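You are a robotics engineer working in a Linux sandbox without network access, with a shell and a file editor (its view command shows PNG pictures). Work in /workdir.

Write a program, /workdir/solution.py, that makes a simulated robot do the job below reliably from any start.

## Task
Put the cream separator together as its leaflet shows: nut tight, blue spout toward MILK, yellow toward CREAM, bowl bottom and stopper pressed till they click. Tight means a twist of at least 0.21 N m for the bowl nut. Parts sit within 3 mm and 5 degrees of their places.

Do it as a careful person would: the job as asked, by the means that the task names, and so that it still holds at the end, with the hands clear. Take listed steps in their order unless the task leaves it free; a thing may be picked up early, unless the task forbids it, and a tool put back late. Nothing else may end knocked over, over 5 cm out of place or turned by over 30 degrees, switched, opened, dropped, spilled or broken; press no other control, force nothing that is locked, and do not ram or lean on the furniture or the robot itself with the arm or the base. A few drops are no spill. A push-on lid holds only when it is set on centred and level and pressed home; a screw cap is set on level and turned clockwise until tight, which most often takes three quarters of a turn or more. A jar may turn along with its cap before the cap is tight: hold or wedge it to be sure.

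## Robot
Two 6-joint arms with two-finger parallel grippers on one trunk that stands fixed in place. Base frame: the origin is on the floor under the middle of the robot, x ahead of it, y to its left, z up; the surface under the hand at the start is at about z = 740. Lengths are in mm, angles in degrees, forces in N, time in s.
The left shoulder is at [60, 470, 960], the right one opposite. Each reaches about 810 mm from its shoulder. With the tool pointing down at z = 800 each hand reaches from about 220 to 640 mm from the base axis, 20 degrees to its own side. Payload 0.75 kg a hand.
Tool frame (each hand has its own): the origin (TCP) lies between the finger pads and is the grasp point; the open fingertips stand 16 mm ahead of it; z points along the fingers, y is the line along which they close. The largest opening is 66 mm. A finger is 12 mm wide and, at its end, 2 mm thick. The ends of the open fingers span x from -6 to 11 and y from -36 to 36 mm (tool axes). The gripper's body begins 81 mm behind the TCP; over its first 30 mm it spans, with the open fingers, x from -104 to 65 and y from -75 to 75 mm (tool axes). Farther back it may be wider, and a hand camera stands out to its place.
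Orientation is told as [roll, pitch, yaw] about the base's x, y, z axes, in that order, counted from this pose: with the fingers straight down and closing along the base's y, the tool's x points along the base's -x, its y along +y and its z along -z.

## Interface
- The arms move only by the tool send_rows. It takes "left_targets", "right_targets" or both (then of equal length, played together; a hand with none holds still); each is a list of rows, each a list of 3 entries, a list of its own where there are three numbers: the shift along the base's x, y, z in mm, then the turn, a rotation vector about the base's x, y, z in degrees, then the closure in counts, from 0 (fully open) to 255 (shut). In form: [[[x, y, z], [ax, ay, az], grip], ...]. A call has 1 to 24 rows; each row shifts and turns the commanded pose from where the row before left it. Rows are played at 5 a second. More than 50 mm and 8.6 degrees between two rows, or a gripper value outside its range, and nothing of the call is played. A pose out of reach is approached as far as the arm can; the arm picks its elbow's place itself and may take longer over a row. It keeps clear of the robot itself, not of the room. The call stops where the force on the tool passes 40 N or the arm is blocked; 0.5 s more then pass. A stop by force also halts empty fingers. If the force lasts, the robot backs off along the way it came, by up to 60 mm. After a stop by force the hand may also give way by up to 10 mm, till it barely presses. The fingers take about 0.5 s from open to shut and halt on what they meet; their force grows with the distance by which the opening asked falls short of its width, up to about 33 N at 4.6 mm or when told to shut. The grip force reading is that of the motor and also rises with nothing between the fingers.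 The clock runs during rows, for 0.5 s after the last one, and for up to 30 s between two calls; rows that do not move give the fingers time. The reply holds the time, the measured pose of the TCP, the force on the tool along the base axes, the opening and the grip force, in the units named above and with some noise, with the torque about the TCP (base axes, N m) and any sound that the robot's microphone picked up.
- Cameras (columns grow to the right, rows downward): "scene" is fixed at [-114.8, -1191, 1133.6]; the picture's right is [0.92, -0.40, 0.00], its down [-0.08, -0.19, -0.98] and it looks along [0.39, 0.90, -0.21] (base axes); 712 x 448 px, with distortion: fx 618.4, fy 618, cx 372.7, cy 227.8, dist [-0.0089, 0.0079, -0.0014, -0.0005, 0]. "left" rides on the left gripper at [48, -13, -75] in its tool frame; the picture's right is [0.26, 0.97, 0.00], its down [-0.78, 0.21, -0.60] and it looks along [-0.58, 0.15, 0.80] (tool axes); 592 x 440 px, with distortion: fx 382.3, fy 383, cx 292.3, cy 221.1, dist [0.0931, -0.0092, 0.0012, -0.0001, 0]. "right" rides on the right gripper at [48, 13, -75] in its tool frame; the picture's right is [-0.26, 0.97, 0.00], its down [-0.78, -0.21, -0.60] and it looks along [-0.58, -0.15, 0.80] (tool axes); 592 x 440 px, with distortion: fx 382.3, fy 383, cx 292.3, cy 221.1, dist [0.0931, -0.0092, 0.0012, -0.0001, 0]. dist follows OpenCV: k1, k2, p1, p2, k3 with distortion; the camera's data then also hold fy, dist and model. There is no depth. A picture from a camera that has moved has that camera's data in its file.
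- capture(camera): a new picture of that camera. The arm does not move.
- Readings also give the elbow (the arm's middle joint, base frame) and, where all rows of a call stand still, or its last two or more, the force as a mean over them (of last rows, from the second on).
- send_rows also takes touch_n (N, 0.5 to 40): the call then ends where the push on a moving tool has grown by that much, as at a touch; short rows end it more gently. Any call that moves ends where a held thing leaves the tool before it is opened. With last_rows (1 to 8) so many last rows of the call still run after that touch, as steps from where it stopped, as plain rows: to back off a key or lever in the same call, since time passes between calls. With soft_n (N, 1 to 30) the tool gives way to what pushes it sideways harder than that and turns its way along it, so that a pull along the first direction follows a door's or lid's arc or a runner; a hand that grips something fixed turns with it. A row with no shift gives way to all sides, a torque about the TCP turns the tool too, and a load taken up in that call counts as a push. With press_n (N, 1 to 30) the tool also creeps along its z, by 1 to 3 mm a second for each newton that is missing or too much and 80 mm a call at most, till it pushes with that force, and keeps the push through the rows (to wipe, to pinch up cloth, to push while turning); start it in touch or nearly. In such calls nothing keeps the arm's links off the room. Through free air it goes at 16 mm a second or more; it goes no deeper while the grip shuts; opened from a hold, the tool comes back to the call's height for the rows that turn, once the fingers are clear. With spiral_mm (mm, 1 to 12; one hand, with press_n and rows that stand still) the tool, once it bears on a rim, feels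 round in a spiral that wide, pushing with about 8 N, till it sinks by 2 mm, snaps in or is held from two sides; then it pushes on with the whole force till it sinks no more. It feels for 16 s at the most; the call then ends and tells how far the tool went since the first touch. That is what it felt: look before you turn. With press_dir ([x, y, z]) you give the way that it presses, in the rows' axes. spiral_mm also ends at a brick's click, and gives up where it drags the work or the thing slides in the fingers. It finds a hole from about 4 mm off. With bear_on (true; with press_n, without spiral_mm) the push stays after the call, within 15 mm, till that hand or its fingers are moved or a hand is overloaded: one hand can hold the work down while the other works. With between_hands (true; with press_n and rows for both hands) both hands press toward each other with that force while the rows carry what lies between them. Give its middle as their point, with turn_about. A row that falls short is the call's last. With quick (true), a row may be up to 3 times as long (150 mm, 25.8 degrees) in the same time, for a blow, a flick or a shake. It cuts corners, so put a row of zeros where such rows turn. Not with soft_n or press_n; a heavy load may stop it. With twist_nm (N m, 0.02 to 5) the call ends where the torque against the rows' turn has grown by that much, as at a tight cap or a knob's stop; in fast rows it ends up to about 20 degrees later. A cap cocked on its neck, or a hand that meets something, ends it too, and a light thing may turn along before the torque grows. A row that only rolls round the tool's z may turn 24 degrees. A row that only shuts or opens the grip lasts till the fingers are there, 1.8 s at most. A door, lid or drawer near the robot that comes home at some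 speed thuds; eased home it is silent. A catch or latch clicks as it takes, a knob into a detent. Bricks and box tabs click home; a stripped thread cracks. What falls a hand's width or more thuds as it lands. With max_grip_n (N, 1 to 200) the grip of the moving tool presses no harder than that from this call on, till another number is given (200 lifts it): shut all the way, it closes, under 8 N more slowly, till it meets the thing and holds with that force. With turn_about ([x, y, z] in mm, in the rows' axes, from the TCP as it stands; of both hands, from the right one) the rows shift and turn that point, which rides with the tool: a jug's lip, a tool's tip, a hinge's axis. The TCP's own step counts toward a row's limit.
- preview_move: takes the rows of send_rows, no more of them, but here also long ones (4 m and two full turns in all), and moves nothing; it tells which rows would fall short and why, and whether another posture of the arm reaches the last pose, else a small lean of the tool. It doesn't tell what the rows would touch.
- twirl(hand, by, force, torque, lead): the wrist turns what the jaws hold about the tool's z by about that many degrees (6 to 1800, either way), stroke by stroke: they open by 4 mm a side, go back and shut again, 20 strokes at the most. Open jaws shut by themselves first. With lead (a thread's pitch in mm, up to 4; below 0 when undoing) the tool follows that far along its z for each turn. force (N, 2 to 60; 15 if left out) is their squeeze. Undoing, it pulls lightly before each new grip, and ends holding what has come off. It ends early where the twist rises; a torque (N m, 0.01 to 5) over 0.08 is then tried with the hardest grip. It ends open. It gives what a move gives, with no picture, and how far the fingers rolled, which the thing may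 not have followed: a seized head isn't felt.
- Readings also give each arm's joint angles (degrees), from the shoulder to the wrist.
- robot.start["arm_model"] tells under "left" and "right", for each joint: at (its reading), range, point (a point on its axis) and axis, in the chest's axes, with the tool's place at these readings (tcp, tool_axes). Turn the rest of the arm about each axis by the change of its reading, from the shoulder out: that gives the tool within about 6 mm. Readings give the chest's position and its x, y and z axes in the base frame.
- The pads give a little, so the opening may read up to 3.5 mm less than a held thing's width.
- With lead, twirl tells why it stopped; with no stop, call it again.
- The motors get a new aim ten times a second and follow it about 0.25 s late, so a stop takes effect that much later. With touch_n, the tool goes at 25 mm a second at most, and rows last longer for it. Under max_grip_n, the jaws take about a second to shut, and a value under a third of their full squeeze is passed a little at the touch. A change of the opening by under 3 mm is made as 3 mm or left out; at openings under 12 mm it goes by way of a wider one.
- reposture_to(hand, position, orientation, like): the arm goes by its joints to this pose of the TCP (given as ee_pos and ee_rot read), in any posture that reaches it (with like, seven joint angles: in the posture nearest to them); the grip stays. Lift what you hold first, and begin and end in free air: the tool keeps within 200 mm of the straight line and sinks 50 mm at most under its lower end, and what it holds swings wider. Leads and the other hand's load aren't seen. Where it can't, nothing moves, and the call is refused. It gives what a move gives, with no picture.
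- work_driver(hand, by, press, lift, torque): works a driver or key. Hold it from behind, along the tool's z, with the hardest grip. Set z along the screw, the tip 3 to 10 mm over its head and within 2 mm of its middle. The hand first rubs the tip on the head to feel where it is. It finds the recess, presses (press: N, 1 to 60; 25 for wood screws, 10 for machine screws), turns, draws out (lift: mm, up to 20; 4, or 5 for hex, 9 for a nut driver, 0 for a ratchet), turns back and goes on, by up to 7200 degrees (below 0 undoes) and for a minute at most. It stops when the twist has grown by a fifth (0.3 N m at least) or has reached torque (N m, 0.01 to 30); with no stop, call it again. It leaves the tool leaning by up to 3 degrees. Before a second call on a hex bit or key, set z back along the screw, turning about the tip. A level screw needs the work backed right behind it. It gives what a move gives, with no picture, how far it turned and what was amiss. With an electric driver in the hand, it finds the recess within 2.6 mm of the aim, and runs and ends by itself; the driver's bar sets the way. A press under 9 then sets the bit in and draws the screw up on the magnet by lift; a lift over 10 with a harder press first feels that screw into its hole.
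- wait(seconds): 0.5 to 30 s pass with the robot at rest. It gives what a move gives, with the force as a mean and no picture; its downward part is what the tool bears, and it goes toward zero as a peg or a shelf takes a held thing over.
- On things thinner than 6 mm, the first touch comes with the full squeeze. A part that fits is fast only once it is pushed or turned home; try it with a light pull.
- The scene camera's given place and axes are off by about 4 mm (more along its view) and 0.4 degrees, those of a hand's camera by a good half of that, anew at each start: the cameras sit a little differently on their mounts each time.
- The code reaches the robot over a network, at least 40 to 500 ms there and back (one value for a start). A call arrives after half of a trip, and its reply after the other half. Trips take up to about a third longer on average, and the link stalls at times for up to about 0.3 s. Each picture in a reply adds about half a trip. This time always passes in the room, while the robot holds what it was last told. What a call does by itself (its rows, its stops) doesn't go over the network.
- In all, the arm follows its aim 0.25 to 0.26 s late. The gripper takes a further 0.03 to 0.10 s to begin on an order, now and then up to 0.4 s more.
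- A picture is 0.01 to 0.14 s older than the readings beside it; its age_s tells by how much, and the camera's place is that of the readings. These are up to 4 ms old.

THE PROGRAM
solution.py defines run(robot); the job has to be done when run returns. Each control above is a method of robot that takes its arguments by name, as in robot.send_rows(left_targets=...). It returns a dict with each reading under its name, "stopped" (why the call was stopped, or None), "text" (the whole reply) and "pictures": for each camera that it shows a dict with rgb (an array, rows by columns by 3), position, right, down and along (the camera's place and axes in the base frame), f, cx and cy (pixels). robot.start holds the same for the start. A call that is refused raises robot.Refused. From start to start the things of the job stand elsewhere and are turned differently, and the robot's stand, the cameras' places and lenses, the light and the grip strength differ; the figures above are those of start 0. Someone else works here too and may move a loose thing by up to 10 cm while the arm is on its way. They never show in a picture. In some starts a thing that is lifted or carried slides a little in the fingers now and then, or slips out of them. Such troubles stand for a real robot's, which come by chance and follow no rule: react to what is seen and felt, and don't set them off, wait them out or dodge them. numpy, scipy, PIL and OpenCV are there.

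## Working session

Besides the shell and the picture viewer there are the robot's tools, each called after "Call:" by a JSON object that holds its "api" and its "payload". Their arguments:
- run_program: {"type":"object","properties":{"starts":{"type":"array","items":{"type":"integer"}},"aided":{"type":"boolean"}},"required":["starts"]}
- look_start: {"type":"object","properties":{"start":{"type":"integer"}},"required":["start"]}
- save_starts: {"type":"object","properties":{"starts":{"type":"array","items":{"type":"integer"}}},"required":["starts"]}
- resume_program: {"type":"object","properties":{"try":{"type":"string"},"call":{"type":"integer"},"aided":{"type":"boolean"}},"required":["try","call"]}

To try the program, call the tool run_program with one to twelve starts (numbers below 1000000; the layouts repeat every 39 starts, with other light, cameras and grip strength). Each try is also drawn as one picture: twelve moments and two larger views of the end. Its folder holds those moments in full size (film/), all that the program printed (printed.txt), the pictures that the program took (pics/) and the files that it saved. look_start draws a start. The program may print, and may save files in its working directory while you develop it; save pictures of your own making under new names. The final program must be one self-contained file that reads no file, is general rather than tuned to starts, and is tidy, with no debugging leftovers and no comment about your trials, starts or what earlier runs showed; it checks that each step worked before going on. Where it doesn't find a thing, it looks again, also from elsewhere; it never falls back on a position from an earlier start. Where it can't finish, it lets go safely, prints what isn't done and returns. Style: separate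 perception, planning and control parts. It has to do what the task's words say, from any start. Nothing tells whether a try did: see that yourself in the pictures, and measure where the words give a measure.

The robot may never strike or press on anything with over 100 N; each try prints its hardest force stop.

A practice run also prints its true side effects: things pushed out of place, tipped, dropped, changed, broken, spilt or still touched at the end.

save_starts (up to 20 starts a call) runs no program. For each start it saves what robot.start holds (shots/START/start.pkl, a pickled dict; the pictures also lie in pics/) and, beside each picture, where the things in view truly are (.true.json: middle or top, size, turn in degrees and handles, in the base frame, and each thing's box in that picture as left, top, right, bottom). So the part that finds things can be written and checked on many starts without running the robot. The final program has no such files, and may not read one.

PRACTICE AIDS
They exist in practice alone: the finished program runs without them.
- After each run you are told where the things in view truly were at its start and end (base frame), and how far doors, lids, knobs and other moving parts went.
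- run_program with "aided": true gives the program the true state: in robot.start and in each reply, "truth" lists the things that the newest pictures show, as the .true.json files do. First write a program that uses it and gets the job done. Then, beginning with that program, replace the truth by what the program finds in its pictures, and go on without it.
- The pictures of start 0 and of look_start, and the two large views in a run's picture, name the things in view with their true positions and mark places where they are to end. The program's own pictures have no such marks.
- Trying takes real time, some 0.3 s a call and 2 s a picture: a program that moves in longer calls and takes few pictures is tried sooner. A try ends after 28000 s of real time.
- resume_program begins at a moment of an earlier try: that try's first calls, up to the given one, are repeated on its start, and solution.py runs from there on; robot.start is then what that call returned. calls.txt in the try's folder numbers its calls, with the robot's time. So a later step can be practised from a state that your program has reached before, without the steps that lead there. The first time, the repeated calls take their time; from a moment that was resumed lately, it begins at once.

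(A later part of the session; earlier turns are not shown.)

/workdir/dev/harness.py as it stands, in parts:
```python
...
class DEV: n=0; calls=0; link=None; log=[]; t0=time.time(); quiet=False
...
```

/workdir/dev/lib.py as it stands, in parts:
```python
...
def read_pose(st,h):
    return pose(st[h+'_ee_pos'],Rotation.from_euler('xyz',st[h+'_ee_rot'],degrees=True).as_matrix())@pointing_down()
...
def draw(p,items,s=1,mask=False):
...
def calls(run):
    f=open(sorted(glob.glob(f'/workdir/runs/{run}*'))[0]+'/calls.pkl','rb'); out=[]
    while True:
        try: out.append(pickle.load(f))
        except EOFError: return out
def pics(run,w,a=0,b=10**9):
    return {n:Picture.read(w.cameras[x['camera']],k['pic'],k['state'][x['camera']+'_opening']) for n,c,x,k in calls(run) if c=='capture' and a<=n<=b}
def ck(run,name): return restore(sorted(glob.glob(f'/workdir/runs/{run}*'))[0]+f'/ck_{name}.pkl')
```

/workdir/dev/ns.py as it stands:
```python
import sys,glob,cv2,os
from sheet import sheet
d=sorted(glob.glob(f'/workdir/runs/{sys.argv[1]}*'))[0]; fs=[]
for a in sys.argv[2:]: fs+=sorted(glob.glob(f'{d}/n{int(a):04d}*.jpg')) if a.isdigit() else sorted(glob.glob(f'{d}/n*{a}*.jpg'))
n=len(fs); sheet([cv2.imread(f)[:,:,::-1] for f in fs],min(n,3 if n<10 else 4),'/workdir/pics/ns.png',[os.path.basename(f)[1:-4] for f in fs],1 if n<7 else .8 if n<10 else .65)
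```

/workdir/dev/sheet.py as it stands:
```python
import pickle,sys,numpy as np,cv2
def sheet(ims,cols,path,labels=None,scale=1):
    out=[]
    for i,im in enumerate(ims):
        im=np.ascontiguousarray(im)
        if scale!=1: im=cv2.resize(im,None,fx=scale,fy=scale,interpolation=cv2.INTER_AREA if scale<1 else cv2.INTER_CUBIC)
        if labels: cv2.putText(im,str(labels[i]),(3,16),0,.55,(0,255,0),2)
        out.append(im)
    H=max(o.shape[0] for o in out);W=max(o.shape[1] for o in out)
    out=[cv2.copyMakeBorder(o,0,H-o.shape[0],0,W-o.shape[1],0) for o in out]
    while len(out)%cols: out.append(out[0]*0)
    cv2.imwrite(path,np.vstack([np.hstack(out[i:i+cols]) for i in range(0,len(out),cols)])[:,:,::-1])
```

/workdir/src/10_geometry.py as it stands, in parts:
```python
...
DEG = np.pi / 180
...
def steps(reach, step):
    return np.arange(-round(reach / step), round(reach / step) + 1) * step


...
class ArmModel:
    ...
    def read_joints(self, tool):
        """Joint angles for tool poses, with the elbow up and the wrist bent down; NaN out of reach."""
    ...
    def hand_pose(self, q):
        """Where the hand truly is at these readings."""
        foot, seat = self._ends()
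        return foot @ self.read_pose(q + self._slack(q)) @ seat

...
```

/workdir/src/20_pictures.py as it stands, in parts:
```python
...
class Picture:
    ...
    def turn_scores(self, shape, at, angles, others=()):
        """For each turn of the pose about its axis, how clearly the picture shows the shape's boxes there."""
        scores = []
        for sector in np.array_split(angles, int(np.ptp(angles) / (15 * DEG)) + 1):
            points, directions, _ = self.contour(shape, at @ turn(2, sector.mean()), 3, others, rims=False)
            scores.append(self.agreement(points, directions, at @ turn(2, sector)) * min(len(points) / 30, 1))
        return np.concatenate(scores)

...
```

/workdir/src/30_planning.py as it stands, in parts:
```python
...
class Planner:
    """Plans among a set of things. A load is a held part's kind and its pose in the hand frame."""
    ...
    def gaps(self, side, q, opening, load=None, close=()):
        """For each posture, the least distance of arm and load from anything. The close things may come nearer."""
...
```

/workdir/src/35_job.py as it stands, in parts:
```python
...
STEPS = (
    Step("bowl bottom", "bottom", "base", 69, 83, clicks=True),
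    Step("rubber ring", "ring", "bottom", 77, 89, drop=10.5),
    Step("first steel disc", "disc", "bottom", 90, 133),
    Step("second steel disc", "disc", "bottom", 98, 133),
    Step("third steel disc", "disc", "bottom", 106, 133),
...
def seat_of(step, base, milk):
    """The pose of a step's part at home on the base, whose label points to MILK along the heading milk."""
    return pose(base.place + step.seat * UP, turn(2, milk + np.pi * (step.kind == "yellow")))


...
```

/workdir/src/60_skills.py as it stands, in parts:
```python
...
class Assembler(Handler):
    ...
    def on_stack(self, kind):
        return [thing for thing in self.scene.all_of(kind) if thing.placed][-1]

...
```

```bash
cd /workdir; sed -n 363,600p runs/033_start117/notes.txt | grep -v " near " | cut -c1-200
```

```text
[604] checkpoint step9 call=604 t=1501.75
[604] ==== yellow spout 
[604] room kind=stopper now=inf then=4.88
[604] plan direct=0.45 relay=False side=right tilt=5.00
[608] before grip there=True fresh=True s=0.72 share=0.44 off=[-0.18  0.02  0.1   0.31 -0.04  0.  ] votes=5.79
[611] before grip there=True fresh=True s=0.66 share=0.29 off=[-0.09 -0.22  0.04  0.14 -0.12  0.  ] votes=6.26
[615] at grip miss=[ 0.37  0.4  -0.07  0.02 -0.02  0.  ]
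[616] closed miss=[ 0.5   0.16 -0.16 -0.1  -0.11  0.2 ] opening=3.10 width=3.80 f=[0.8 0.  5.4]
[618] held scores=[0.47 0.6 ] moved=[-1.1   1.86  2.65  0.61  2.08 -0.02]
[618] held nozzle off=[-1.1   1.86  2.65  0.51  2.07 -4.12]
[620] held scores=[0.65 0.62] moved=[ 0.22  0.37  0.34  0.61 -0.06 -0.  ]
[620] held nozzle off=[ 0.22  0.37  0.34  0.61 -0.06 -0.  ]
[621] down z=168.00 miss=[ 1.09  0.57 -4.   -0.16  0.22 -0.12] f=[5.9 7.6 1.5]
[622] down z=153.00 miss=[-0.12 -1.03 -0.19 -0.05  0.02  0.11] f=[4.4 7.1 0.3]
[623] down z=131.00 miss=[ 0.08 -0.88 -0.3   0.16 -0.16  0.15] f=[ 5.2  6.5 -0.2]
[624] held scores=[0.7  0.67] moved=[-0.55  0.12  0.96 -0.14 -0.05 -0.  ]
[624] held nozzle off=[-0.55  0.12  0.96 -0.14 -0.05  0.  ]
[624] gone kind=stopper s=0.30 share=0.80
[630] entry miss=[-0.25 -0.33 -0.06  0.09  0.19 -0.04] f=[-4.8 -4.6 -2.3]
[631] in miss=[ 0.4   0.4  -1.42 -0.19 -0.13  0.05] f=[-0.1  0.7  4.4]
[638] seated off=[ 1.03 -0.02 -0.11 -0.13 -0.04  0.  ]
[638] misfit share=0.39 off=[ 1.12  0.33 -0.11 -0.13 -0.04  0.  ]
[638] checkpoint step10 call=638 t=1564.52
[638] ==== float chamber 
[638] plan direct=1.56 relay=False side=right tilt=10.00
[640] before grip there=True fresh=True s=0.71 share=0.80 off=[ 0.05  0.15 -0.01  0.12  0.03  0.  ] votes=0.00
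[643] before grip there=True fresh=True s=0.63 share=0.84 off=[-0.04  0.17 -0.15  0.08 -0.02 -0.  ] votes=0.00
[646] at grip miss=[-0.08 -0.22 -0.36  0.07  0.16  0.28]
[647] closed miss=[-0.35 -0.62 -1.07  0.03  0.03  0.3 ] opening=56.20 width=55.20 f=[2.5 0.1 9.3]
[649] held scores=[0.6  0.57] moved=[-0.73 -0.94  0.31  0.01  0.01  0.  ]
[652] held scores=[0.54 0.51] moved=[ 0.02  0.03  0.05  0.04 -0.11  0.  ]
[653] down z=176.00 miss=[-0.14  2.44 -1.17  0.27 -0.39 -0.19] f=[ 0.4 -0.1  1.1]
[654] held scores=[0.54 0.51] moved=[-0.01 -0.   -0.   -0.01  0.02  0.  ]
[657] entry miss=[-0.54 -0.3   1.1  -0.06 -0.21  0.18] f=[ 2.7  4.8 -0.7]
[658] in miss=[ 0.58  1.5   5.85  0.4  -0.41  0.03] f=[3.1 3.9 0.4]
[659] in miss=[ 1.33  2.29  4.1   0.54 -0.68 -0.06] f=[0.6 1.4 9.4]
[660] in miss=[-0.26  1.23 -2.52  0.07 -0.02  0.12] f=[1.1 1.1 7. ]
[666] seated off=[-2.62  2.57 -0.02  0.26 -0.01  0.  ]
[666] misfit share=1.07 off=[-1.54  2.8  -0.02  0.26 -0.01  0.  ]
[666] TROUBLE why=the part stands askew in its seat
[668] seated off=[-2.26  2.66 -0.03  0.15 -0.08 -0.  ]
[668] plan direct=1.16 relay=False side=left tilt=15.00
[672] before grip there=True fresh=True s=0.67 share=0.75 off=[ 0. -0. -0. -0.  0.  0.] votes=0.00
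[675] before grip there=True fresh=True s=0.61 share=0.73 off=[ 0.   -0.11  0.08  0.02 -0.01 -0.  ] votes=0.00
[681] at grip miss=[-0.13  1.45  0.2   0.25  0.15 -0.07]
[682] closed miss=[-1.16  1.65  0.49  0.26  0.29  0.11] opening=55.40 width=55.20 f=[-0.2 -0.9 -0.8]
[684] held scores=[0.58 0.55] moved=[-0.54  0.95 -0.12  0.07  0.11  0.  ]
[686] held scores=[0.58 0.55] moved=[-0. -0.  0.  0.  0.  0.]
[687] down z=176.00 miss=[-1.05 -1.45 -2.67 -0.02  0.26  0.11] f=[ 5.6 -6.2  0.3]
[688] held scores=[0.6  0.57] moved=[ 0.  0.  0. -0. -0.  0.]
[689] entry miss=[-0.52  0.07  0.97  0.01 -0.09  0.07] f=[ 5.  -5.8  0.5]
[690] in miss=[ 1.16 -1.27  3.68 -0.28 -0.21 -0.07] f=[-0.1 -0.8  6.6]
[691] in miss=[ 1.36 -1.64  2.58 -0.41 -0.2  -0.3 ] f=[ 3.2 -3.8  0.9]
[692] in miss=[ 1.17 -1.33  2.72 -0.52 -0.54 -0.36] f=[ 5.1 -5.6  2.4]
[693] in miss=[-0.37 -0.23  0.18 -0.06 -0.16 -0.06] f=[-3.4  4.4 -1.4]
[694] in miss=[-0.18 -1.61 -0.54 -0.19 -0.01  0.1 ] f=[-4.1  3.6  0. ]
[700] seated off=[-1.49 -1.12 -0.13 -0.    0.   -0.  ]
[700] misfit share=0.39 off=[-0.57 -1.03 -0.13 -0.    0.   -0.  ]
[700] checkpoint step11 call=700 t=1661.79
[700] ==== float 
[700] plan direct=1.31 relay=False side=right tilt=15.00
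[703] before grip there=True fresh=True s=0.57 share=1.00 off=[ 0.43  0.16 -0.74  0.34 -0.61  0.  ] votes=0.00
[706] before grip there=True fresh=True s=0.59 share=0.98 off=[ 0.23 -0.1  -0.41  0.09 -0.51 -0.  ] votes=0.00
[710] at grip miss=[-0.   -1.41 -0.69 -0.05 -0.11 -0.02]
[711] closed miss=[-1.04 -0.89 -0.79  0.01  0.01  0.11] opening=10.50 width=11.80 f=[1.1 1.1 0.5]
[713] held scores=[0.4  0.29] moved=[-1.03 -1.04 -0.14  0.62 -1.94 -0.  ]
[715] held scores=[0.51 0.48] moved=[ 0.01 -0.05 -0.07 -0.39  0.01 -0.  ]
[716] down z=208.00 miss=[-1.02  0.56 -1.29 -0.41  0.28 -0.08] f=[4.9 7.2 1.5]
[717] held scores=[0.5  0.45] moved=[-0.04  0.   -0.2  -0.26  0.31 -0.  ]
[719] entry miss=[ 0.17  0.29  0.54  0.14 -0.01  0.05] f=[5.8 7.7 1. ]
[720] in miss=[-0.99  0.8  -1.46 -0.35  0.04  0.19] f=[0.7 1.6 1.7]
[721] in miss=[-0.51  0.41  6.84 -0.43  0.11  0.2 ] f=[4.1 6.8 0.9]
[722] in miss=[ 0.9  -0.49 -0.25  0.13  0.13  0.1 ] f=[4.1 7.3 1.3]
[729] seated off=[1.92 0.46 0.35 0.03 0.03 0.  ]
[729] misfit share=0.49 off=[ 1.35 -0.55  0.35  0.03  0.03  0.  ]
[729] checkpoint step12 call=729 t=1695.52
[729] ==== milk can 
[729] plan direct=1.29 relay=False side=right tilt=15.00
[731] before grip there=True fresh=True s=0.71 share=0.68 off=[-0.02  0.12 -0.25 -0.02  0.06  0.  ] votes=0.00
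[734] before grip there=True fresh=True s=0.63 share=0.41 off=[-0.22 -0.04  0.11  0.04  0.19  0.  ] votes=0.00
[737] at grip miss=[ 0.86  0.53 -0.01  0.06  0.23  0.04]
[738] closed miss=[ 3.35  1.35  0.21 -0.01 -0.47  0.02] opening=20.30 width=22 f=[-0.9  0.   0.8]
[740] held scores=[0.66 0.63] moved=[ 0.66 -0.93  0.69  0.19 -0.38  0.  ]
[742] held scores=[0.8  0.77] moved=[ 0.02  0.01  0.03  0.05 -0.12  0.  ]
[743] down z=208.00 miss=[ 0.45  2.19 -6.99 -0.4   0.09 -0.01] f=[4.6 8.  0.3]
[744] held scores=[0.81 0.78] moved=[-0.01 -0.03 -0.   -0.07  0.05 -0.  ]
[748] entry miss=[ 0.57  0.38 -0.29  0.03 -0.05 -0.05] f=[-2.8 -4.4 -2.9]
[749] in miss=[ 0.59  1.95  3.89  0.61 -0.3   0.  ] f=[7.1 6.5 2.8]
[750] in miss=[-0.19 -0.12 -1.88 -0.04  0.02 -0.05] f=[-1.4 -2.9 -3. ]
[751] in miss=[ 0.54  0.45  0.31  0.04 -0.19  0.03] f=[5.  6.3 0.3]
[758] seated off=[ 0.88  1.12 -0.44  0.16 -0.1  -0.  ]
[758] misfit share=0.11 off=[ 0.31  0.09 -0.44  0.16 -0.1  -0.  ]
[758] checkpoint step13 call=758 t=1747.02
[758] ==== stopper 
[758] search missing=['stopper'] spot=[530. -45. 745.]
[760] searched missing=[]
[760] plan direct=inf relay=6.03 side=None tilt=None
[760] move kind=stopper start=[ 491.18 -105.74  750.44] to=[ 411.22 -266.18  750.44] side=right cost=5.73
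[762] before grip there=True fresh=True s=0.50 share=0.75 off=[-0.    0.19 -0.3   0.04  0.08  0.08] votes=0.00
[765] before grip there=True fresh=True s=0.45 share=0.80 off=[-0.   -0.02 -0.25  0.06  0.14  0.08] votes=0.00
[769] at grip miss=[ 0.95  0.23  0.8  -0.01 -0.25 -0.39]
[770] closed miss=[ 0.23  1.33  1.11  0.14 -0.31 -0.2 ] opening=16.40 width=8 f=[ 5.   1.2 -0.4]
[770] TROUBLE why=the fingers closed to 16.4 mm
[777] seated off=None
[779] seated off=None
[782] seated off=None
[782] search missing=['stopper'] spot=[ 430. -120.  745.]
[785] searched missing=[]
[785] plan direct=inf relay=5.54 side=None tilt=None
[785] move kind=stopper start=[ 491.89 -105.15  751.32] to=[ 441.4  -266.05  751.32] side=right cost=5.20
[787] before grip there=True fresh=True s=0.54 share=0.72 off=[-0.   -0.03 -0.14 -0.05 -0.1   0.17] votes=0.00
[790] before grip there=True fresh=True s=0.46 share=0.82 off=[ 0.07 -0.09  0.03 -0.06 -0.12  0.1 ] votes=0.00
[795] at grip miss=[ 0.97 -0.88  1.06 -0.16 -0.04 -0.27]
[796] closed miss=[ 1.49  0.24  1.38 -0.17 -0.67  0.32] opening=16.80 width=8 f=[-3.1 -2.6  3. ]
[796] TROUBLE why=the fingers closed to 16.8 mm
[803] seated off=None
[805] seated off=None
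[808] seated off=None
[808] search missing=['stopper'] spot=[530. -20. 745.]
[811] searched missing=['stopper']
[811] search missing=['stopper'] spot=[380.  80. 745.]
[814] searched missing=['stopper']
[814] search missing=['stopper'] spot=[ 430. -145.  745.]
[817] searched missing=['stopper']
[817] search missing=['stopper'] spot=[ 480. -245.  745.]
[819] searched missing=['stopper']
[819] search missing=['stopper'] spot=[330. -70. 745.]
[822] searched missing=[]
[822] plan direct=inf relay=4.00 side=None tilt=None
[822] move kind=stopper start=[ 490.67 -101.91  749.52] to=[ 401.66 -218.1   749.52] side=right cost=3.72
[825] gone kind=stopper s=0.31 share=0.94
[825] before grip there=False fresh=False s=0.51 share=1.00 off=[-0.34  0.13  0.07  0.23  0.48  0.06] votes=0.00
[825] TROUBLE why=the part isn't where it was
[826] plan direct=inf relay=5.78 side=None tilt=None
[826] move kind=stopper start=[ 492.06 -102.21  750.94] to=[ 410.6  -266.6   750.94] side=right cost=5.49
[828] before grip there=True fresh=True s=0.52 share=0.71 off=[-0.12  0.21 -0.53 -0.03 -0.06  0.16] votes=0.00
[831] before grip there=True fresh=True s=0.43 share=0.86 off=[-0.09 -0.04 -0.12  0.01  0.03  0.04] votes=0.00
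[840] at grip miss=[-1.48  2.28  1.55  0.3  -0.15  0.2 ]
[841] closed miss=[-1.95  2.52  2.33  0.56  0.19  0.19] opening=6.60 width=8 f=[-5.3 -3.6  4.3]
[843] held scores=[0.34 0.5 ] moved=[ 5.83 -1.5  -2.59  2.49  5.66  1.95]
[846] held scores=[0.58 0.55] moved=[ 0.05 -0.18 -0.25  0.18  0.13 -0.  ]
[849] in miss=[-0.13 -0.46  1.03 -0.23 -0.08 -0.2 ] f=[1.  0.1 7.3]
[850] in miss=[-0.16 -0.56  0.99 -0.15 -0.01  0.1 ] f=[0.7 0.4 9.9]
[851] in miss=[-0.06 -0.45  0.88 -0.27  0.12  0.31] f=[-4.2 -3.7  8.5]
[858] plan direct=0.29 relay=False side=right tilt=50.00
[861] before grip there=True fresh=True s=0.66 share=0.42 off=[ 0.19 -0.29  0.9  -0.03 -0.02  0.02] votes=0.00
[864] before grip there=True fresh=True s=0.65 share=0.48 off=[-0.08 -0.17  0.13 -0.17 -0.12  0.02] votes=0.00
[868] at grip miss=[ 0.52 -0.89 -0.09 -0.05 -0.08 -0.19]
[869] closed miss=[-0.4   1.8  -0.2  -0.21 -0.   -0.16] opening=18.30 width=18.40 f=[ 2.6  0.1 -0.4]
[871] held scores=[0.66 0.69] moved=[ 1.47 -1.28  4.56  2.83  2.04 -0.49]
[874] held scores=[0.69 0.66] moved=[-0.71 -0.35 -0.03 -0.04  0.58 -0.  ]
[875] down z=274.00 miss=[-0.8   1.7  -2.29 -0.39  0.22  0.21] f=[2.6 3.8 0.7]
[876] down z=248.00 miss=[ 0.84 -0.67  0.68 -0.06 -0.3  -0.09] f=[ 0.1 -0.3  1. ]
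[877] down z=226.00 miss=[ 0.81 -0.51  0.82 -0.16 -0.12  0.01] f=[0.8 0.5 1.6]
[878] held scores=[0.64 0.52] moved=[ 0.17  0.62 -0.01  0.28  0.01  0.  ]
[881] entry miss=[-0.46 -0.57 -0.88 -0.3   0.18 -0.15] f=[ 0.3 -0.6 -3.1]
[882] in miss=[ 1.38  1.34  4.03  0.3  -0.35 -0.04] f=[0.3 0.  4.5]
[883] in miss=[ 2.44  2.43  3.73  0.75 -0.75  0.16] f=[-0.6 -0.4  6.8]
[884] in miss=[ 1.82  1.35  3.66  0.29 -0.66  0.23] f=[-0.6 -0.1  5.7]
[885] in miss=[ 2.76  4.12 11.68  0.93 -0.99  0.28] f=[-0.3 -1.1  9.6]
[886] in miss=[ 2.81  4.17 11.68  0.97 -0.95  0.06] f=[-0.7 -0.9  7.2]
[888] held scores=[0.64 0.61] moved=[-0.05  0.23  0.02  0.16  0.01 -0.  ]
[895] entry miss=[ 1.89  1.12  1.45  0.3  -0.37  0.09] f=[ 2.9  3.6 -0.2]
[896] in miss=[-0.43  0.24  1.31  0.16 -0.23  0.  ] f=[0.1 0.5 0.4]
[897] in miss=[-0.95  0.52 -1.45 -0.07  0.12  0.25] f=[-1.5 -2.6 -1.3]
[898] in miss=[-0.03  0.83  0.98  0.12 -0.12  0.28] f=[-0.5  0.2  1.6]
[899] in miss=[-0.33  0.23 -1.81  0.32 -0.05  0.13] f=[0.9 1.7 1.3]
[906] seated off=[ 0.65  1.14  0.65 -1.82  1.9  -0.01]
[913] poked z=294.78 miss=[ 1.05  0.62  1.5  -0.46 -0.21  0.15] f=[ 3.4 -4.9  4.1]
[914] push F=8 z=292.56 f=[ 2.3 -3.3 13.6]
[915] reply heard=snap
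[915] push F=14 z=291.74 f=[ 2.  -2.  18.9]
[920] seated off=[ 2.46  3.48  1.21  0.23 -0.65 -0.01]
```

```bash
cd /workdir; python dev/ns.py 033_start117 638 666 700 729 758 765 777 790 831
```

```text
(no output)
```

View /workdir/pics/ns.png

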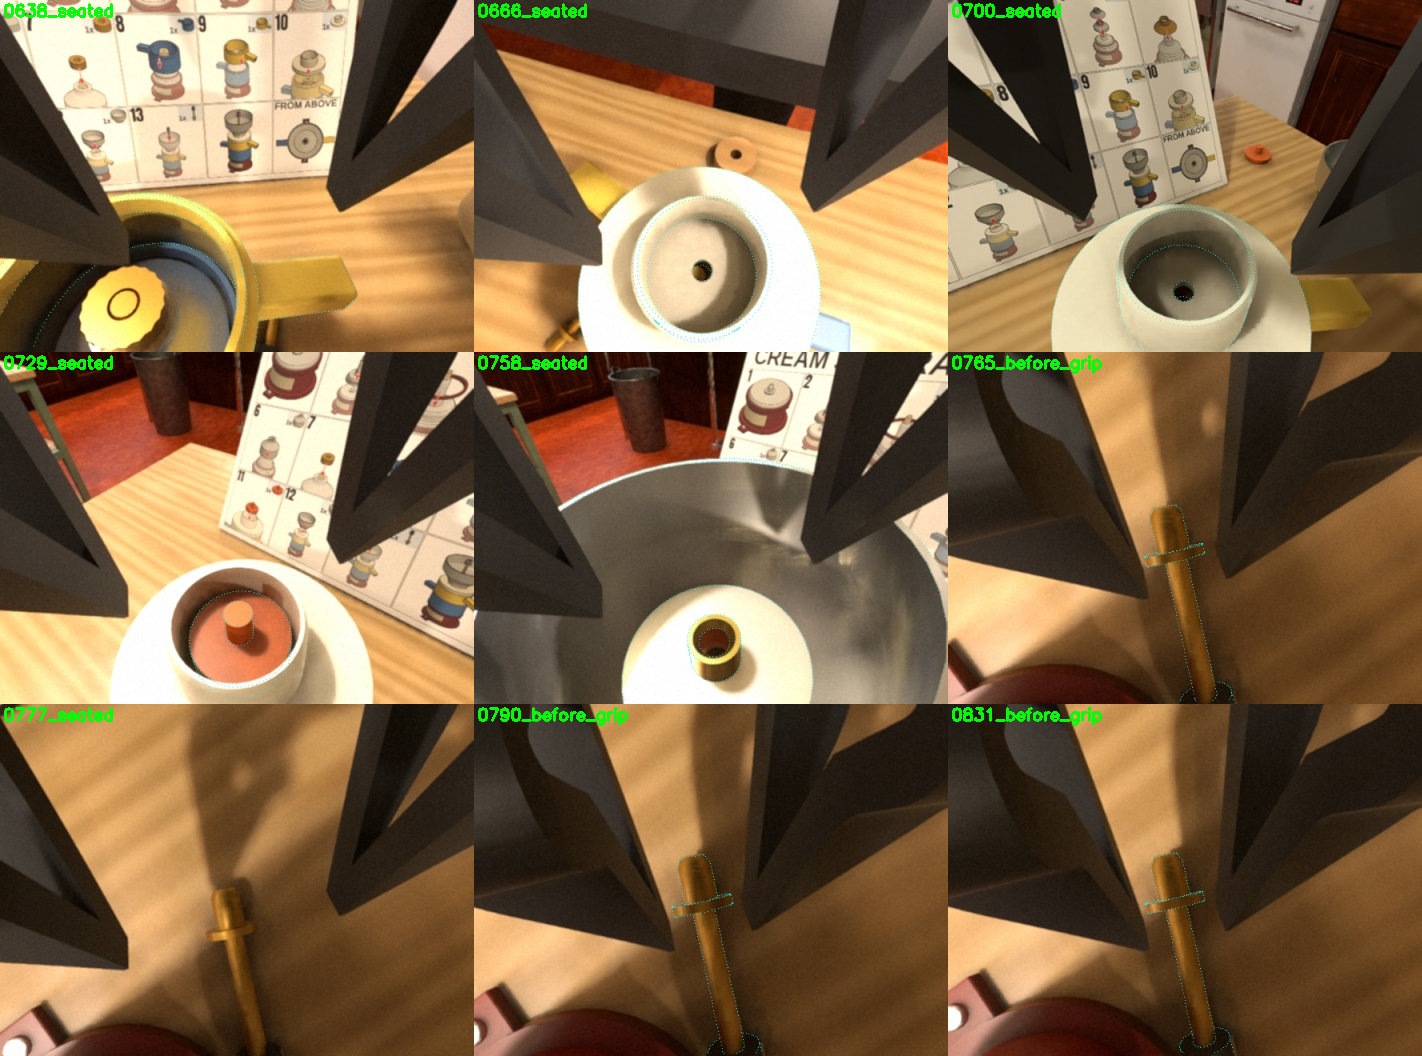

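```bash
cd /workdir/dev; export OMP_NUM_THREADS=1; cat > t50.py <<'E'
from lib import *
run=sys.argv[1]
w=ck(run,'step13'); a=ck(run,'step10'); first=DEV.calls
P=pics(run,w,first-2)
ims=[];lab=[]
for n,p in P.items():
    out=[]
    for kind in('blue','yellow'):
        t=w.on_stack(kind); others=[o for o in w.scene.things if o.placed and o is not t and (o.kind!='can' or n>750)]
        seat=seat_of([s for s in STEPS if s.kind==kind][0],w.base,w.milk)
        ang=steps(40,0.25)*DEG
        sc=p.turn_scores(t.shape,seat,ang,others)
        out.append(f'{kind} {ang[sc.argmax()]/DEG:6.1f} ({sc.max():.2f}/{np.median(sc):.2f})')
    print(n,*out)
E
python t50.py 033_start117
```

```text
638 blue  -40.0 (0.00/0.00) yellow    0.8 (0.61/0.06)
640 blue  -40.0 (0.00/0.00) yellow  -40.0 (0.00/0.00)
643 blue  -40.0 (0.00/0.00) yellow  -40.0 (0.00/0.00)
649 blue  -40.0 (0.00/0.00) yellow  -40.0 (0.00/0.00)
652 blue   -3.7 (0.20/0.00) yellow    7.0 (0.12/-0.01)
654 blue   -3.2 (0.14/0.00) yellow  -26.8 (0.08/-0.02)
666 blue   -1.0 (0.25/0.00) yellow  -25.2 (0.33/-0.01)
668 blue   -1.0 (0.29/-0.00) yellow  -25.0 (0.26/-0.01)
672 blue  -29.2 (0.03/0.00) yellow  -25.5 (0.41/0.04)
675 blue  -27.0 (0.01/0.00) yellow  -25.2 (0.44/0.02)
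684 blue  -38.8 (0.01/0.00) yellow  -25.0 (0.19/-0.02)
686 blue  -40.0 (0.00/0.00) yellow  -25.2 (0.21/-0.02)
688 blue  -29.0 (0.00/0.00) yellow  -25.2 (0.23/-0.01)
700 blue  -31.5 (0.05/0.00) yellow  -24.5 (0.57/0.01)
703 blue  -40.0 (0.00/0.00) yellow  -40.0 (0.00/0.00)
706 blue  -40.0 (0.00/0.00) yellow  -40.0 (0.00/0.00)
713 blue  -40.0 (0.00/0.00) yellow  -40.0 (0.00/0.00)
715 blue    0.8 (0.14/0.00) yellow   27.8 (0.12/0.00)
717 blue    4.2 (0.07/0.00) yellow   27.0 (0.13/0.00)
729 blue    3.0 (0.08/0.00) yellow   27.0 (0.12/0.00)
731 blue  -40.0 (0.00/0.00) yellow  -40.0 (0.00/0.00)
734 blue  -40.0 (0.00/0.00) yellow  -40.0 (0.00/0.00)
740 blue  -40.0 (0.00/0.00) yellow  -40.0 (0.00/0.00)
742 blue    6.2 (0.17/0.00) yellow   39.8 (0.07/0.00)
744 blue    5.8 (0.06/0.00) yellow   36.5 (0.05/0.00)
758 blue  -40.0 (0.00/0.00) yellow  -40.0 (0.00/0.00)
760 blue  -40.0 (0.00/0.00) yellow   -2.5 (0.36/0.00)
762 blue  -40.0 (0.00/0.00) yellow  -40.0 (0.00/0.00)
765 blue  -40.0 (0.00/0.00) yellow  -40.0 (0.00/0.00)
777 blue  -40.0 (0.00/0.00) yellow  -40.0 (0.00/0.00)
779 blue  -40.0 (0.00/0.00) yellow  -26.8 (0.15/0.00)
782 blue  -26.2 (0.05/0.00) yellow  -40.0 (0.00/0.00)
785 blue  -40.0 (0.00/0.00) yellow  -25.2 (0.45/-0.02)
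787 blue  -40.0 (0.00/0.00) yellow  -40.0 (0.00/0.00)
790 blue  -40.0 (0.00/0.00) yellow  -40.0 (0.00/0.00)
803 blue  -40.0 (0.00/0.00) yellow  -40.0 (0.00/0.00)
805 blue  -40.0 (0.00/0.00) yellow  -24.5 (0.30/0.00)
808 blue   -0.5 (0.11/0.00) yellow  -40.0 (0.00/0.00)
811 blue  -40.0 (0.00/0.00) yellow   -3.5 (0.48/-0.01)
814 blue   -0.5 (0.73/-0.02) yellow  -40.0 (0.00/0.00)
817 blue  -40.0 (0.00/0.00) yellow    2.8 (0.25/0.00)
819 blue  -40.0 (0.00/0.00) yellow  -40.0 (0.00/0.00)
822 blue  -40.0 (0.00/0.00) yellow   15.5 (0.54/0.06)
825 blue  -40.0 (0.00/0.00) yellow  -40.0 (0.00/0.00)
828 blue  -40.0 (0.00/0.00) yellow  -40.0 (0.00/0.00)
831 blue  -40.0 (0.00/0.00) yellow  -40.0 (0.00/0.00)
843 blue  -40.0 (0.00/0.00) yellow  -40.0 (0.00/0.00)
846 blue  -40.0 (0.00/0.00) yellow  -40.0 (0.00/0.00)
858 blue  -40.0 (0.00/0.00) yellow  -40.0 (0.00/0.00)
861 blue  -40.0 (0.00/0.00) yellow  -40.0 (0.00/0.00)
864 blue  -40.0 (0.00/0.00) yellow  -40.0 (0.00/0.00)
871 blue  -40.0 (0.00/0.00) yellow  -40.0 (0.00/0.00)
874 blue  -40.0 (0.00/0.00) yellow  -40.0 (0.00/0.00)
878 blue  -40.0 (0.00/0.00) yellow  -40.0 (0.00/0.00)
888 blue  -40.0 (0.00/0.00) yellow  -40.0 (0.00/0.00)
906 blue  -40.0 (0.00/0.00) yellow  -40.0 (0.00/0.00)
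920 blue  -40.0 (0.00/0.00) yellow  -40.0 (0.00/0.00)
```

View /workdir/runs/033_start117/film.png

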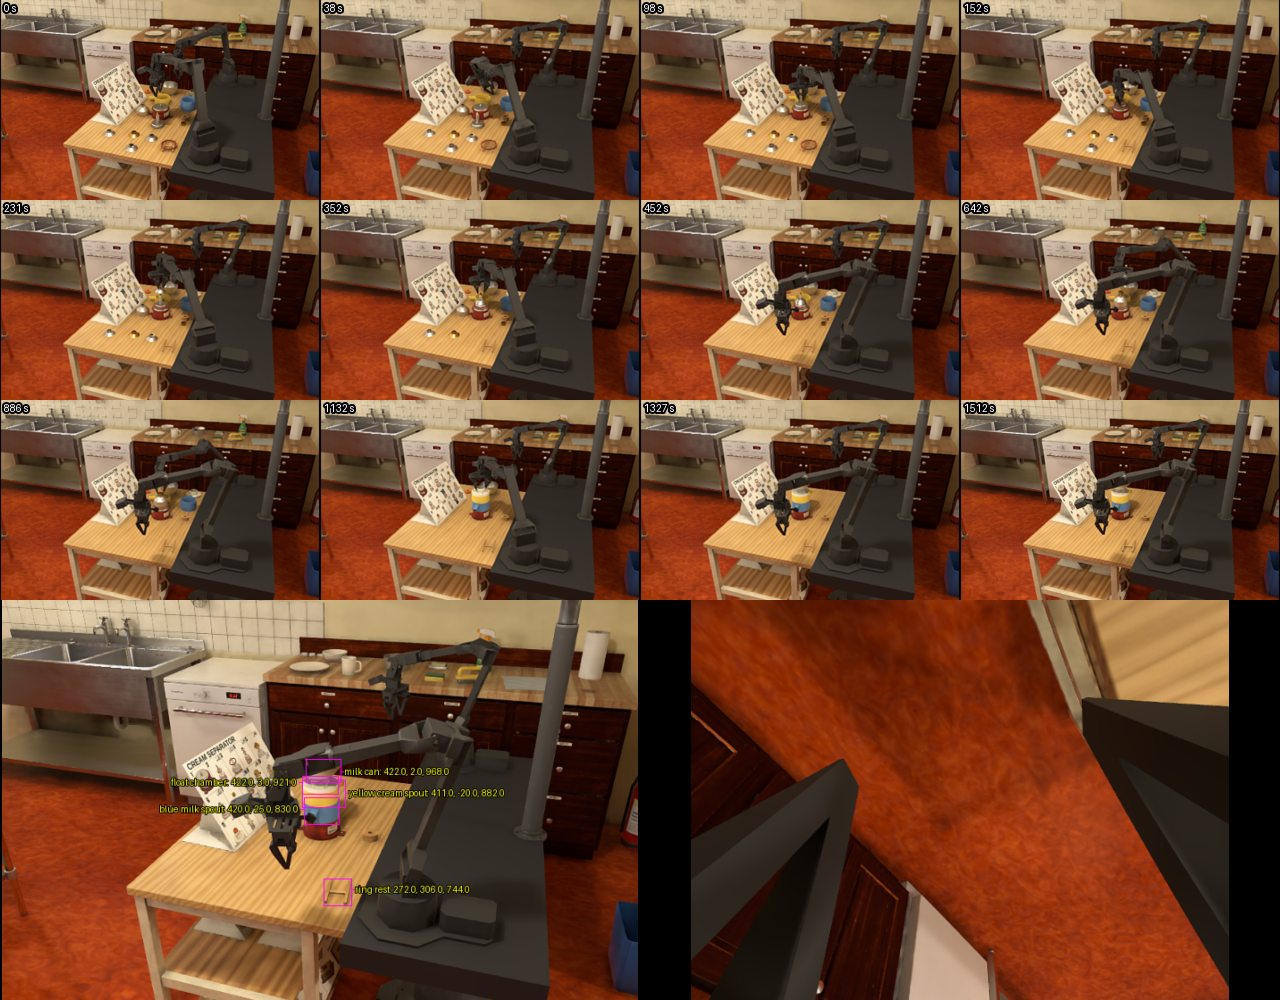

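```bash
cd /workdir/dev; export OMP_NUM_THREADS=1; cat > t51.py <<'E'
from lib import *
run=sys.argv[1]
w=ck(run,'step10'); 
P=pics(run,w,636,668)
t=w.on_stack('yellow')
ims=[draw(p,[(t.shape,t.pose)]) for n,p in P.items()]
sheet(ims,3,'/workdir/pics/ns.png',[str(n) for n in P],.8)
arm=w.arms['right']; m=arm.model
pl=Planner(w.cameras,[t])
for n,c,a,k in calls(run):
    if 636<=n<=666 and 'right_ee_pos' in k:
        q=m.read_joints(read_pose(k,'right')); h=m.hand_pose(q)
        print(n,c,len(a.get('right_targets',[])),h[:3,3],h[:3,2],q/DEG,'gap',pl.gaps('right',q[None],k['right_opening']),k['right_ft_force'],k['right_opening'],k['right_elbow'])
print(t.pose)
E
python t51.py 033_start117
```

```text
636 send_rows 3 [422.99 -44.07 948.68] [ 0.09 -0.05 -1.  ] [51.3  46.94 34.98 -5.3  97.79 47.68] gap [39.48] [-4.9, -5.3, -2.3] 12.1 [222.1, -267.0, 1122.1]
637 send_rows 1 [422.99 -43.98 949.48] [ 0.09 -0.05 -1.  ] [51.3  47.03 34.65 -5.31 98.02 47.67] gap [48.85] [-1.6, -2.1, -1.8] 65.9 [221.9, -267.0, 1120.9]
639 send_rows 17 [ 299.59 -357.    820.85] [-0.15 -0.09 -0.98] [ 25.75   7.51 129.03  -0.77  54.45  -1.76] gap [77.13] [2.1, 1.9, -0.9] 65.9 [149.0, -427.0, 1249.9]
641 send_rows 1 [ 299.2  -357.31  820.75] [-0.15 -0.09 -0.98] [ 25.8    7.45 129.14  -0.89  54.4   -1.65] gap [77.] [2.1, 1.1, -0.6] 65.9 [148.0, -427.0, 1249.9]
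642 send_rows 3 [ 293.3  -361.7   786.87] [-0.16 -0.09 -0.98] [ 25.47  12.14 131.89  -0.99  47.16  -2.  ] gap [46.03] [0.9, 0.0, 1.0] 65.9 [169.9, -417.9, 1241.0]
644 send_rows 1 [ 290.88 -362.62  772.79] [-0.16 -0.09 -0.98] [ 25.43  14.4  132.69  -0.92  44.2   -2.05] gap [31.87] [1.4, 0.5, 1.3] 65.9 [178.8, -413.1, 1236.0]
645 send_rows 1 [ 290.47 -363.04  766.92] [-0.15 -0.09 -0.98] [ 25.38  15.19 133.21  -0.94  42.48  -2.08] gap [26.04] [0.5, -0.3, 2.7] 65.9 [183.0, -411.0, 1234.0]
646 send_rows 1 [ 289.47 -363.41  761.08] [-0.15 -0.09 -0.98] [ 25.39  16.17 133.51  -0.96  41.2   -2.04] gap [20.2] [0.1, 0.3, 1.3] 65.9 [188.2, -409.0, 1230.9]
647 send_rows 1 [ 289.21 -363.81  760.37] [-0.15 -0.09 -0.98] [ 25.41  16.2  133.69  -1.1   40.89  -1.91] gap [19.55] [2.5, 0.1, 9.3] 56.2 [188.0, -409.9, 1231.1]
648 send_rows 4 [ 288.85 -363.89  784.93] [-0.15 -0.08 -0.99] [ 25.41  11.49 133.48  -0.95  45.62  -1.88] gap [44.14] [-1.2, -0.8, -2.6] 56.2 [167.0, -419.1, 1242.2]
650 send_rows 24 [412.35 -95.03 958.83] [ 0.1   0.07 -0.99] [  48.05   26.93   68.48   -1.73   78.29 -104.05] gap [56.72] [-3.6, -3.8, -1.0] 56.2 [186.1, -329.0, 1199.8]
651 send_rows 10 [425.66   1.62 941.27] [ 0.17  0.08 -0.98] [  54.28   46.61   37.77   -4.76   86.7  -153.59] gap [34.77] [-3.9, -5.2, -2.9] 56.2 [211.2, -259.9, 1123.1]
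653 send_rows 1 [425.01   3.49 934.91] [ 0.16  0.09 -0.98] [  54.17   46.79   38.61   -4.01   85.65 -154.07] gap [28.51] [0.4, -0.1, 1.1] 56.2 [212.1, -260.2, 1121.7]
655 send_rows 1 [427.03   0.32 930.82] [ 0.15  0.09 -0.99] [  53.73   46.8    39.3    -3.75   85.38 -154.37] gap [25.2] [4.4, 6.0, 0.4] 56.2 [213.9, -261.0, 1121.9]
656 send_rows 1 [425.5    0.54 930.21] [ 0.15  0.09 -0.99] [  53.84   46.61   39.77   -3.69   85.19 -154.44] gap [25.17] [5.7, 7.6, 0.9] 56.2 [212.1, -260.9, 1124.0]
657 send_rows 1 [424.68   0.86 932.67] [ 0.15  0.09 -0.98] [  54.03   46.28   39.96   -3.99   85.14 -154.54] gap [27.55] [2.7, 4.8, -0.7] 56.2 [211.0, -262.0, 1125.0]
658 send_rows 3 [425.13   2.38 930.93] [ 0.16  0.09 -0.98] [  54.06   46.12   40.64   -3.93   84.14 -154.29] gap [25.83] [3.1, 3.9, 0.4] 56.2 [211.0, -262.0, 1125.0]
659 send_rows 3 [425.8    3.12 929.18] [ 0.16  0.1  -0.98] [  54.1    46.09   41.08   -4.09   83.47 -154.1 ] gap [24.07] [0.6, 1.4, 9.4] 56.2 [211.2, -262.2, 1126.2]
660 send_rows 3 [424.43   2.23 922.55] [ 0.15  0.09 -0.98] [  54.05   46.45   41.55   -3.79   83.39 -154.32] gap [19.13] [1.1, 1.1, 7.0] 56.2 [211.9, -260.9, 1123.9]
661 send_rows 1 [423.92   2.57 924.04] [ 0.15  0.08 -0.99] [  54.16   46.71   40.78   -3.93   84.08 -154.33] gap [19.9] [-1.2, -1.7, -2.1] 56.2 [210.9, -260.1, 1123.1]
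662 send_rows 1 [424.5    3.99 924.21] [ 0.15  0.09 -0.98] [  54.21   46.51   41.18   -3.97   83.34 -154.27] gap [16.67] [2.1, 2.3, -0.1] 65.9 [210.9, -260.1, 1123.1]
663 send_rows 1 [424.84   5.01 935.05] [ 0.16  0.1  -0.98] [  54.23   46.67   38.85   -3.93   85.16 -154.3 ] gap [26.34] [0.1, 1.2, -1.0] 65.9 [210.9, -260.1, 1123.1]
664 send_rows 1 [421.11   3.15 944.14] [ 0.16  0.09 -0.98] [  54.43   45.84   38.64   -3.94   86.43 -154.27] gap [34.98] [-0.2, 0.1, -1.8] 65.9 [209.0, -260.9, 1126.9]
665 send_rows 1 [418.02   1.04 970.84] [ 0.16  0.1  -0.98] [  54.56   45.81   33.54   -3.94   91.43 -154.3 ] gap [61.58] [-0.3, 0.0, -0.5] 65.9 [209.0, -260.9, 1126.9]
[[  0.     1.    -0.   424.83]
 [ -1.     0.     0.     1.08]
 [  0.     0.     1.   856.03]
 [  0.     0.     0.     1.  ]]
```

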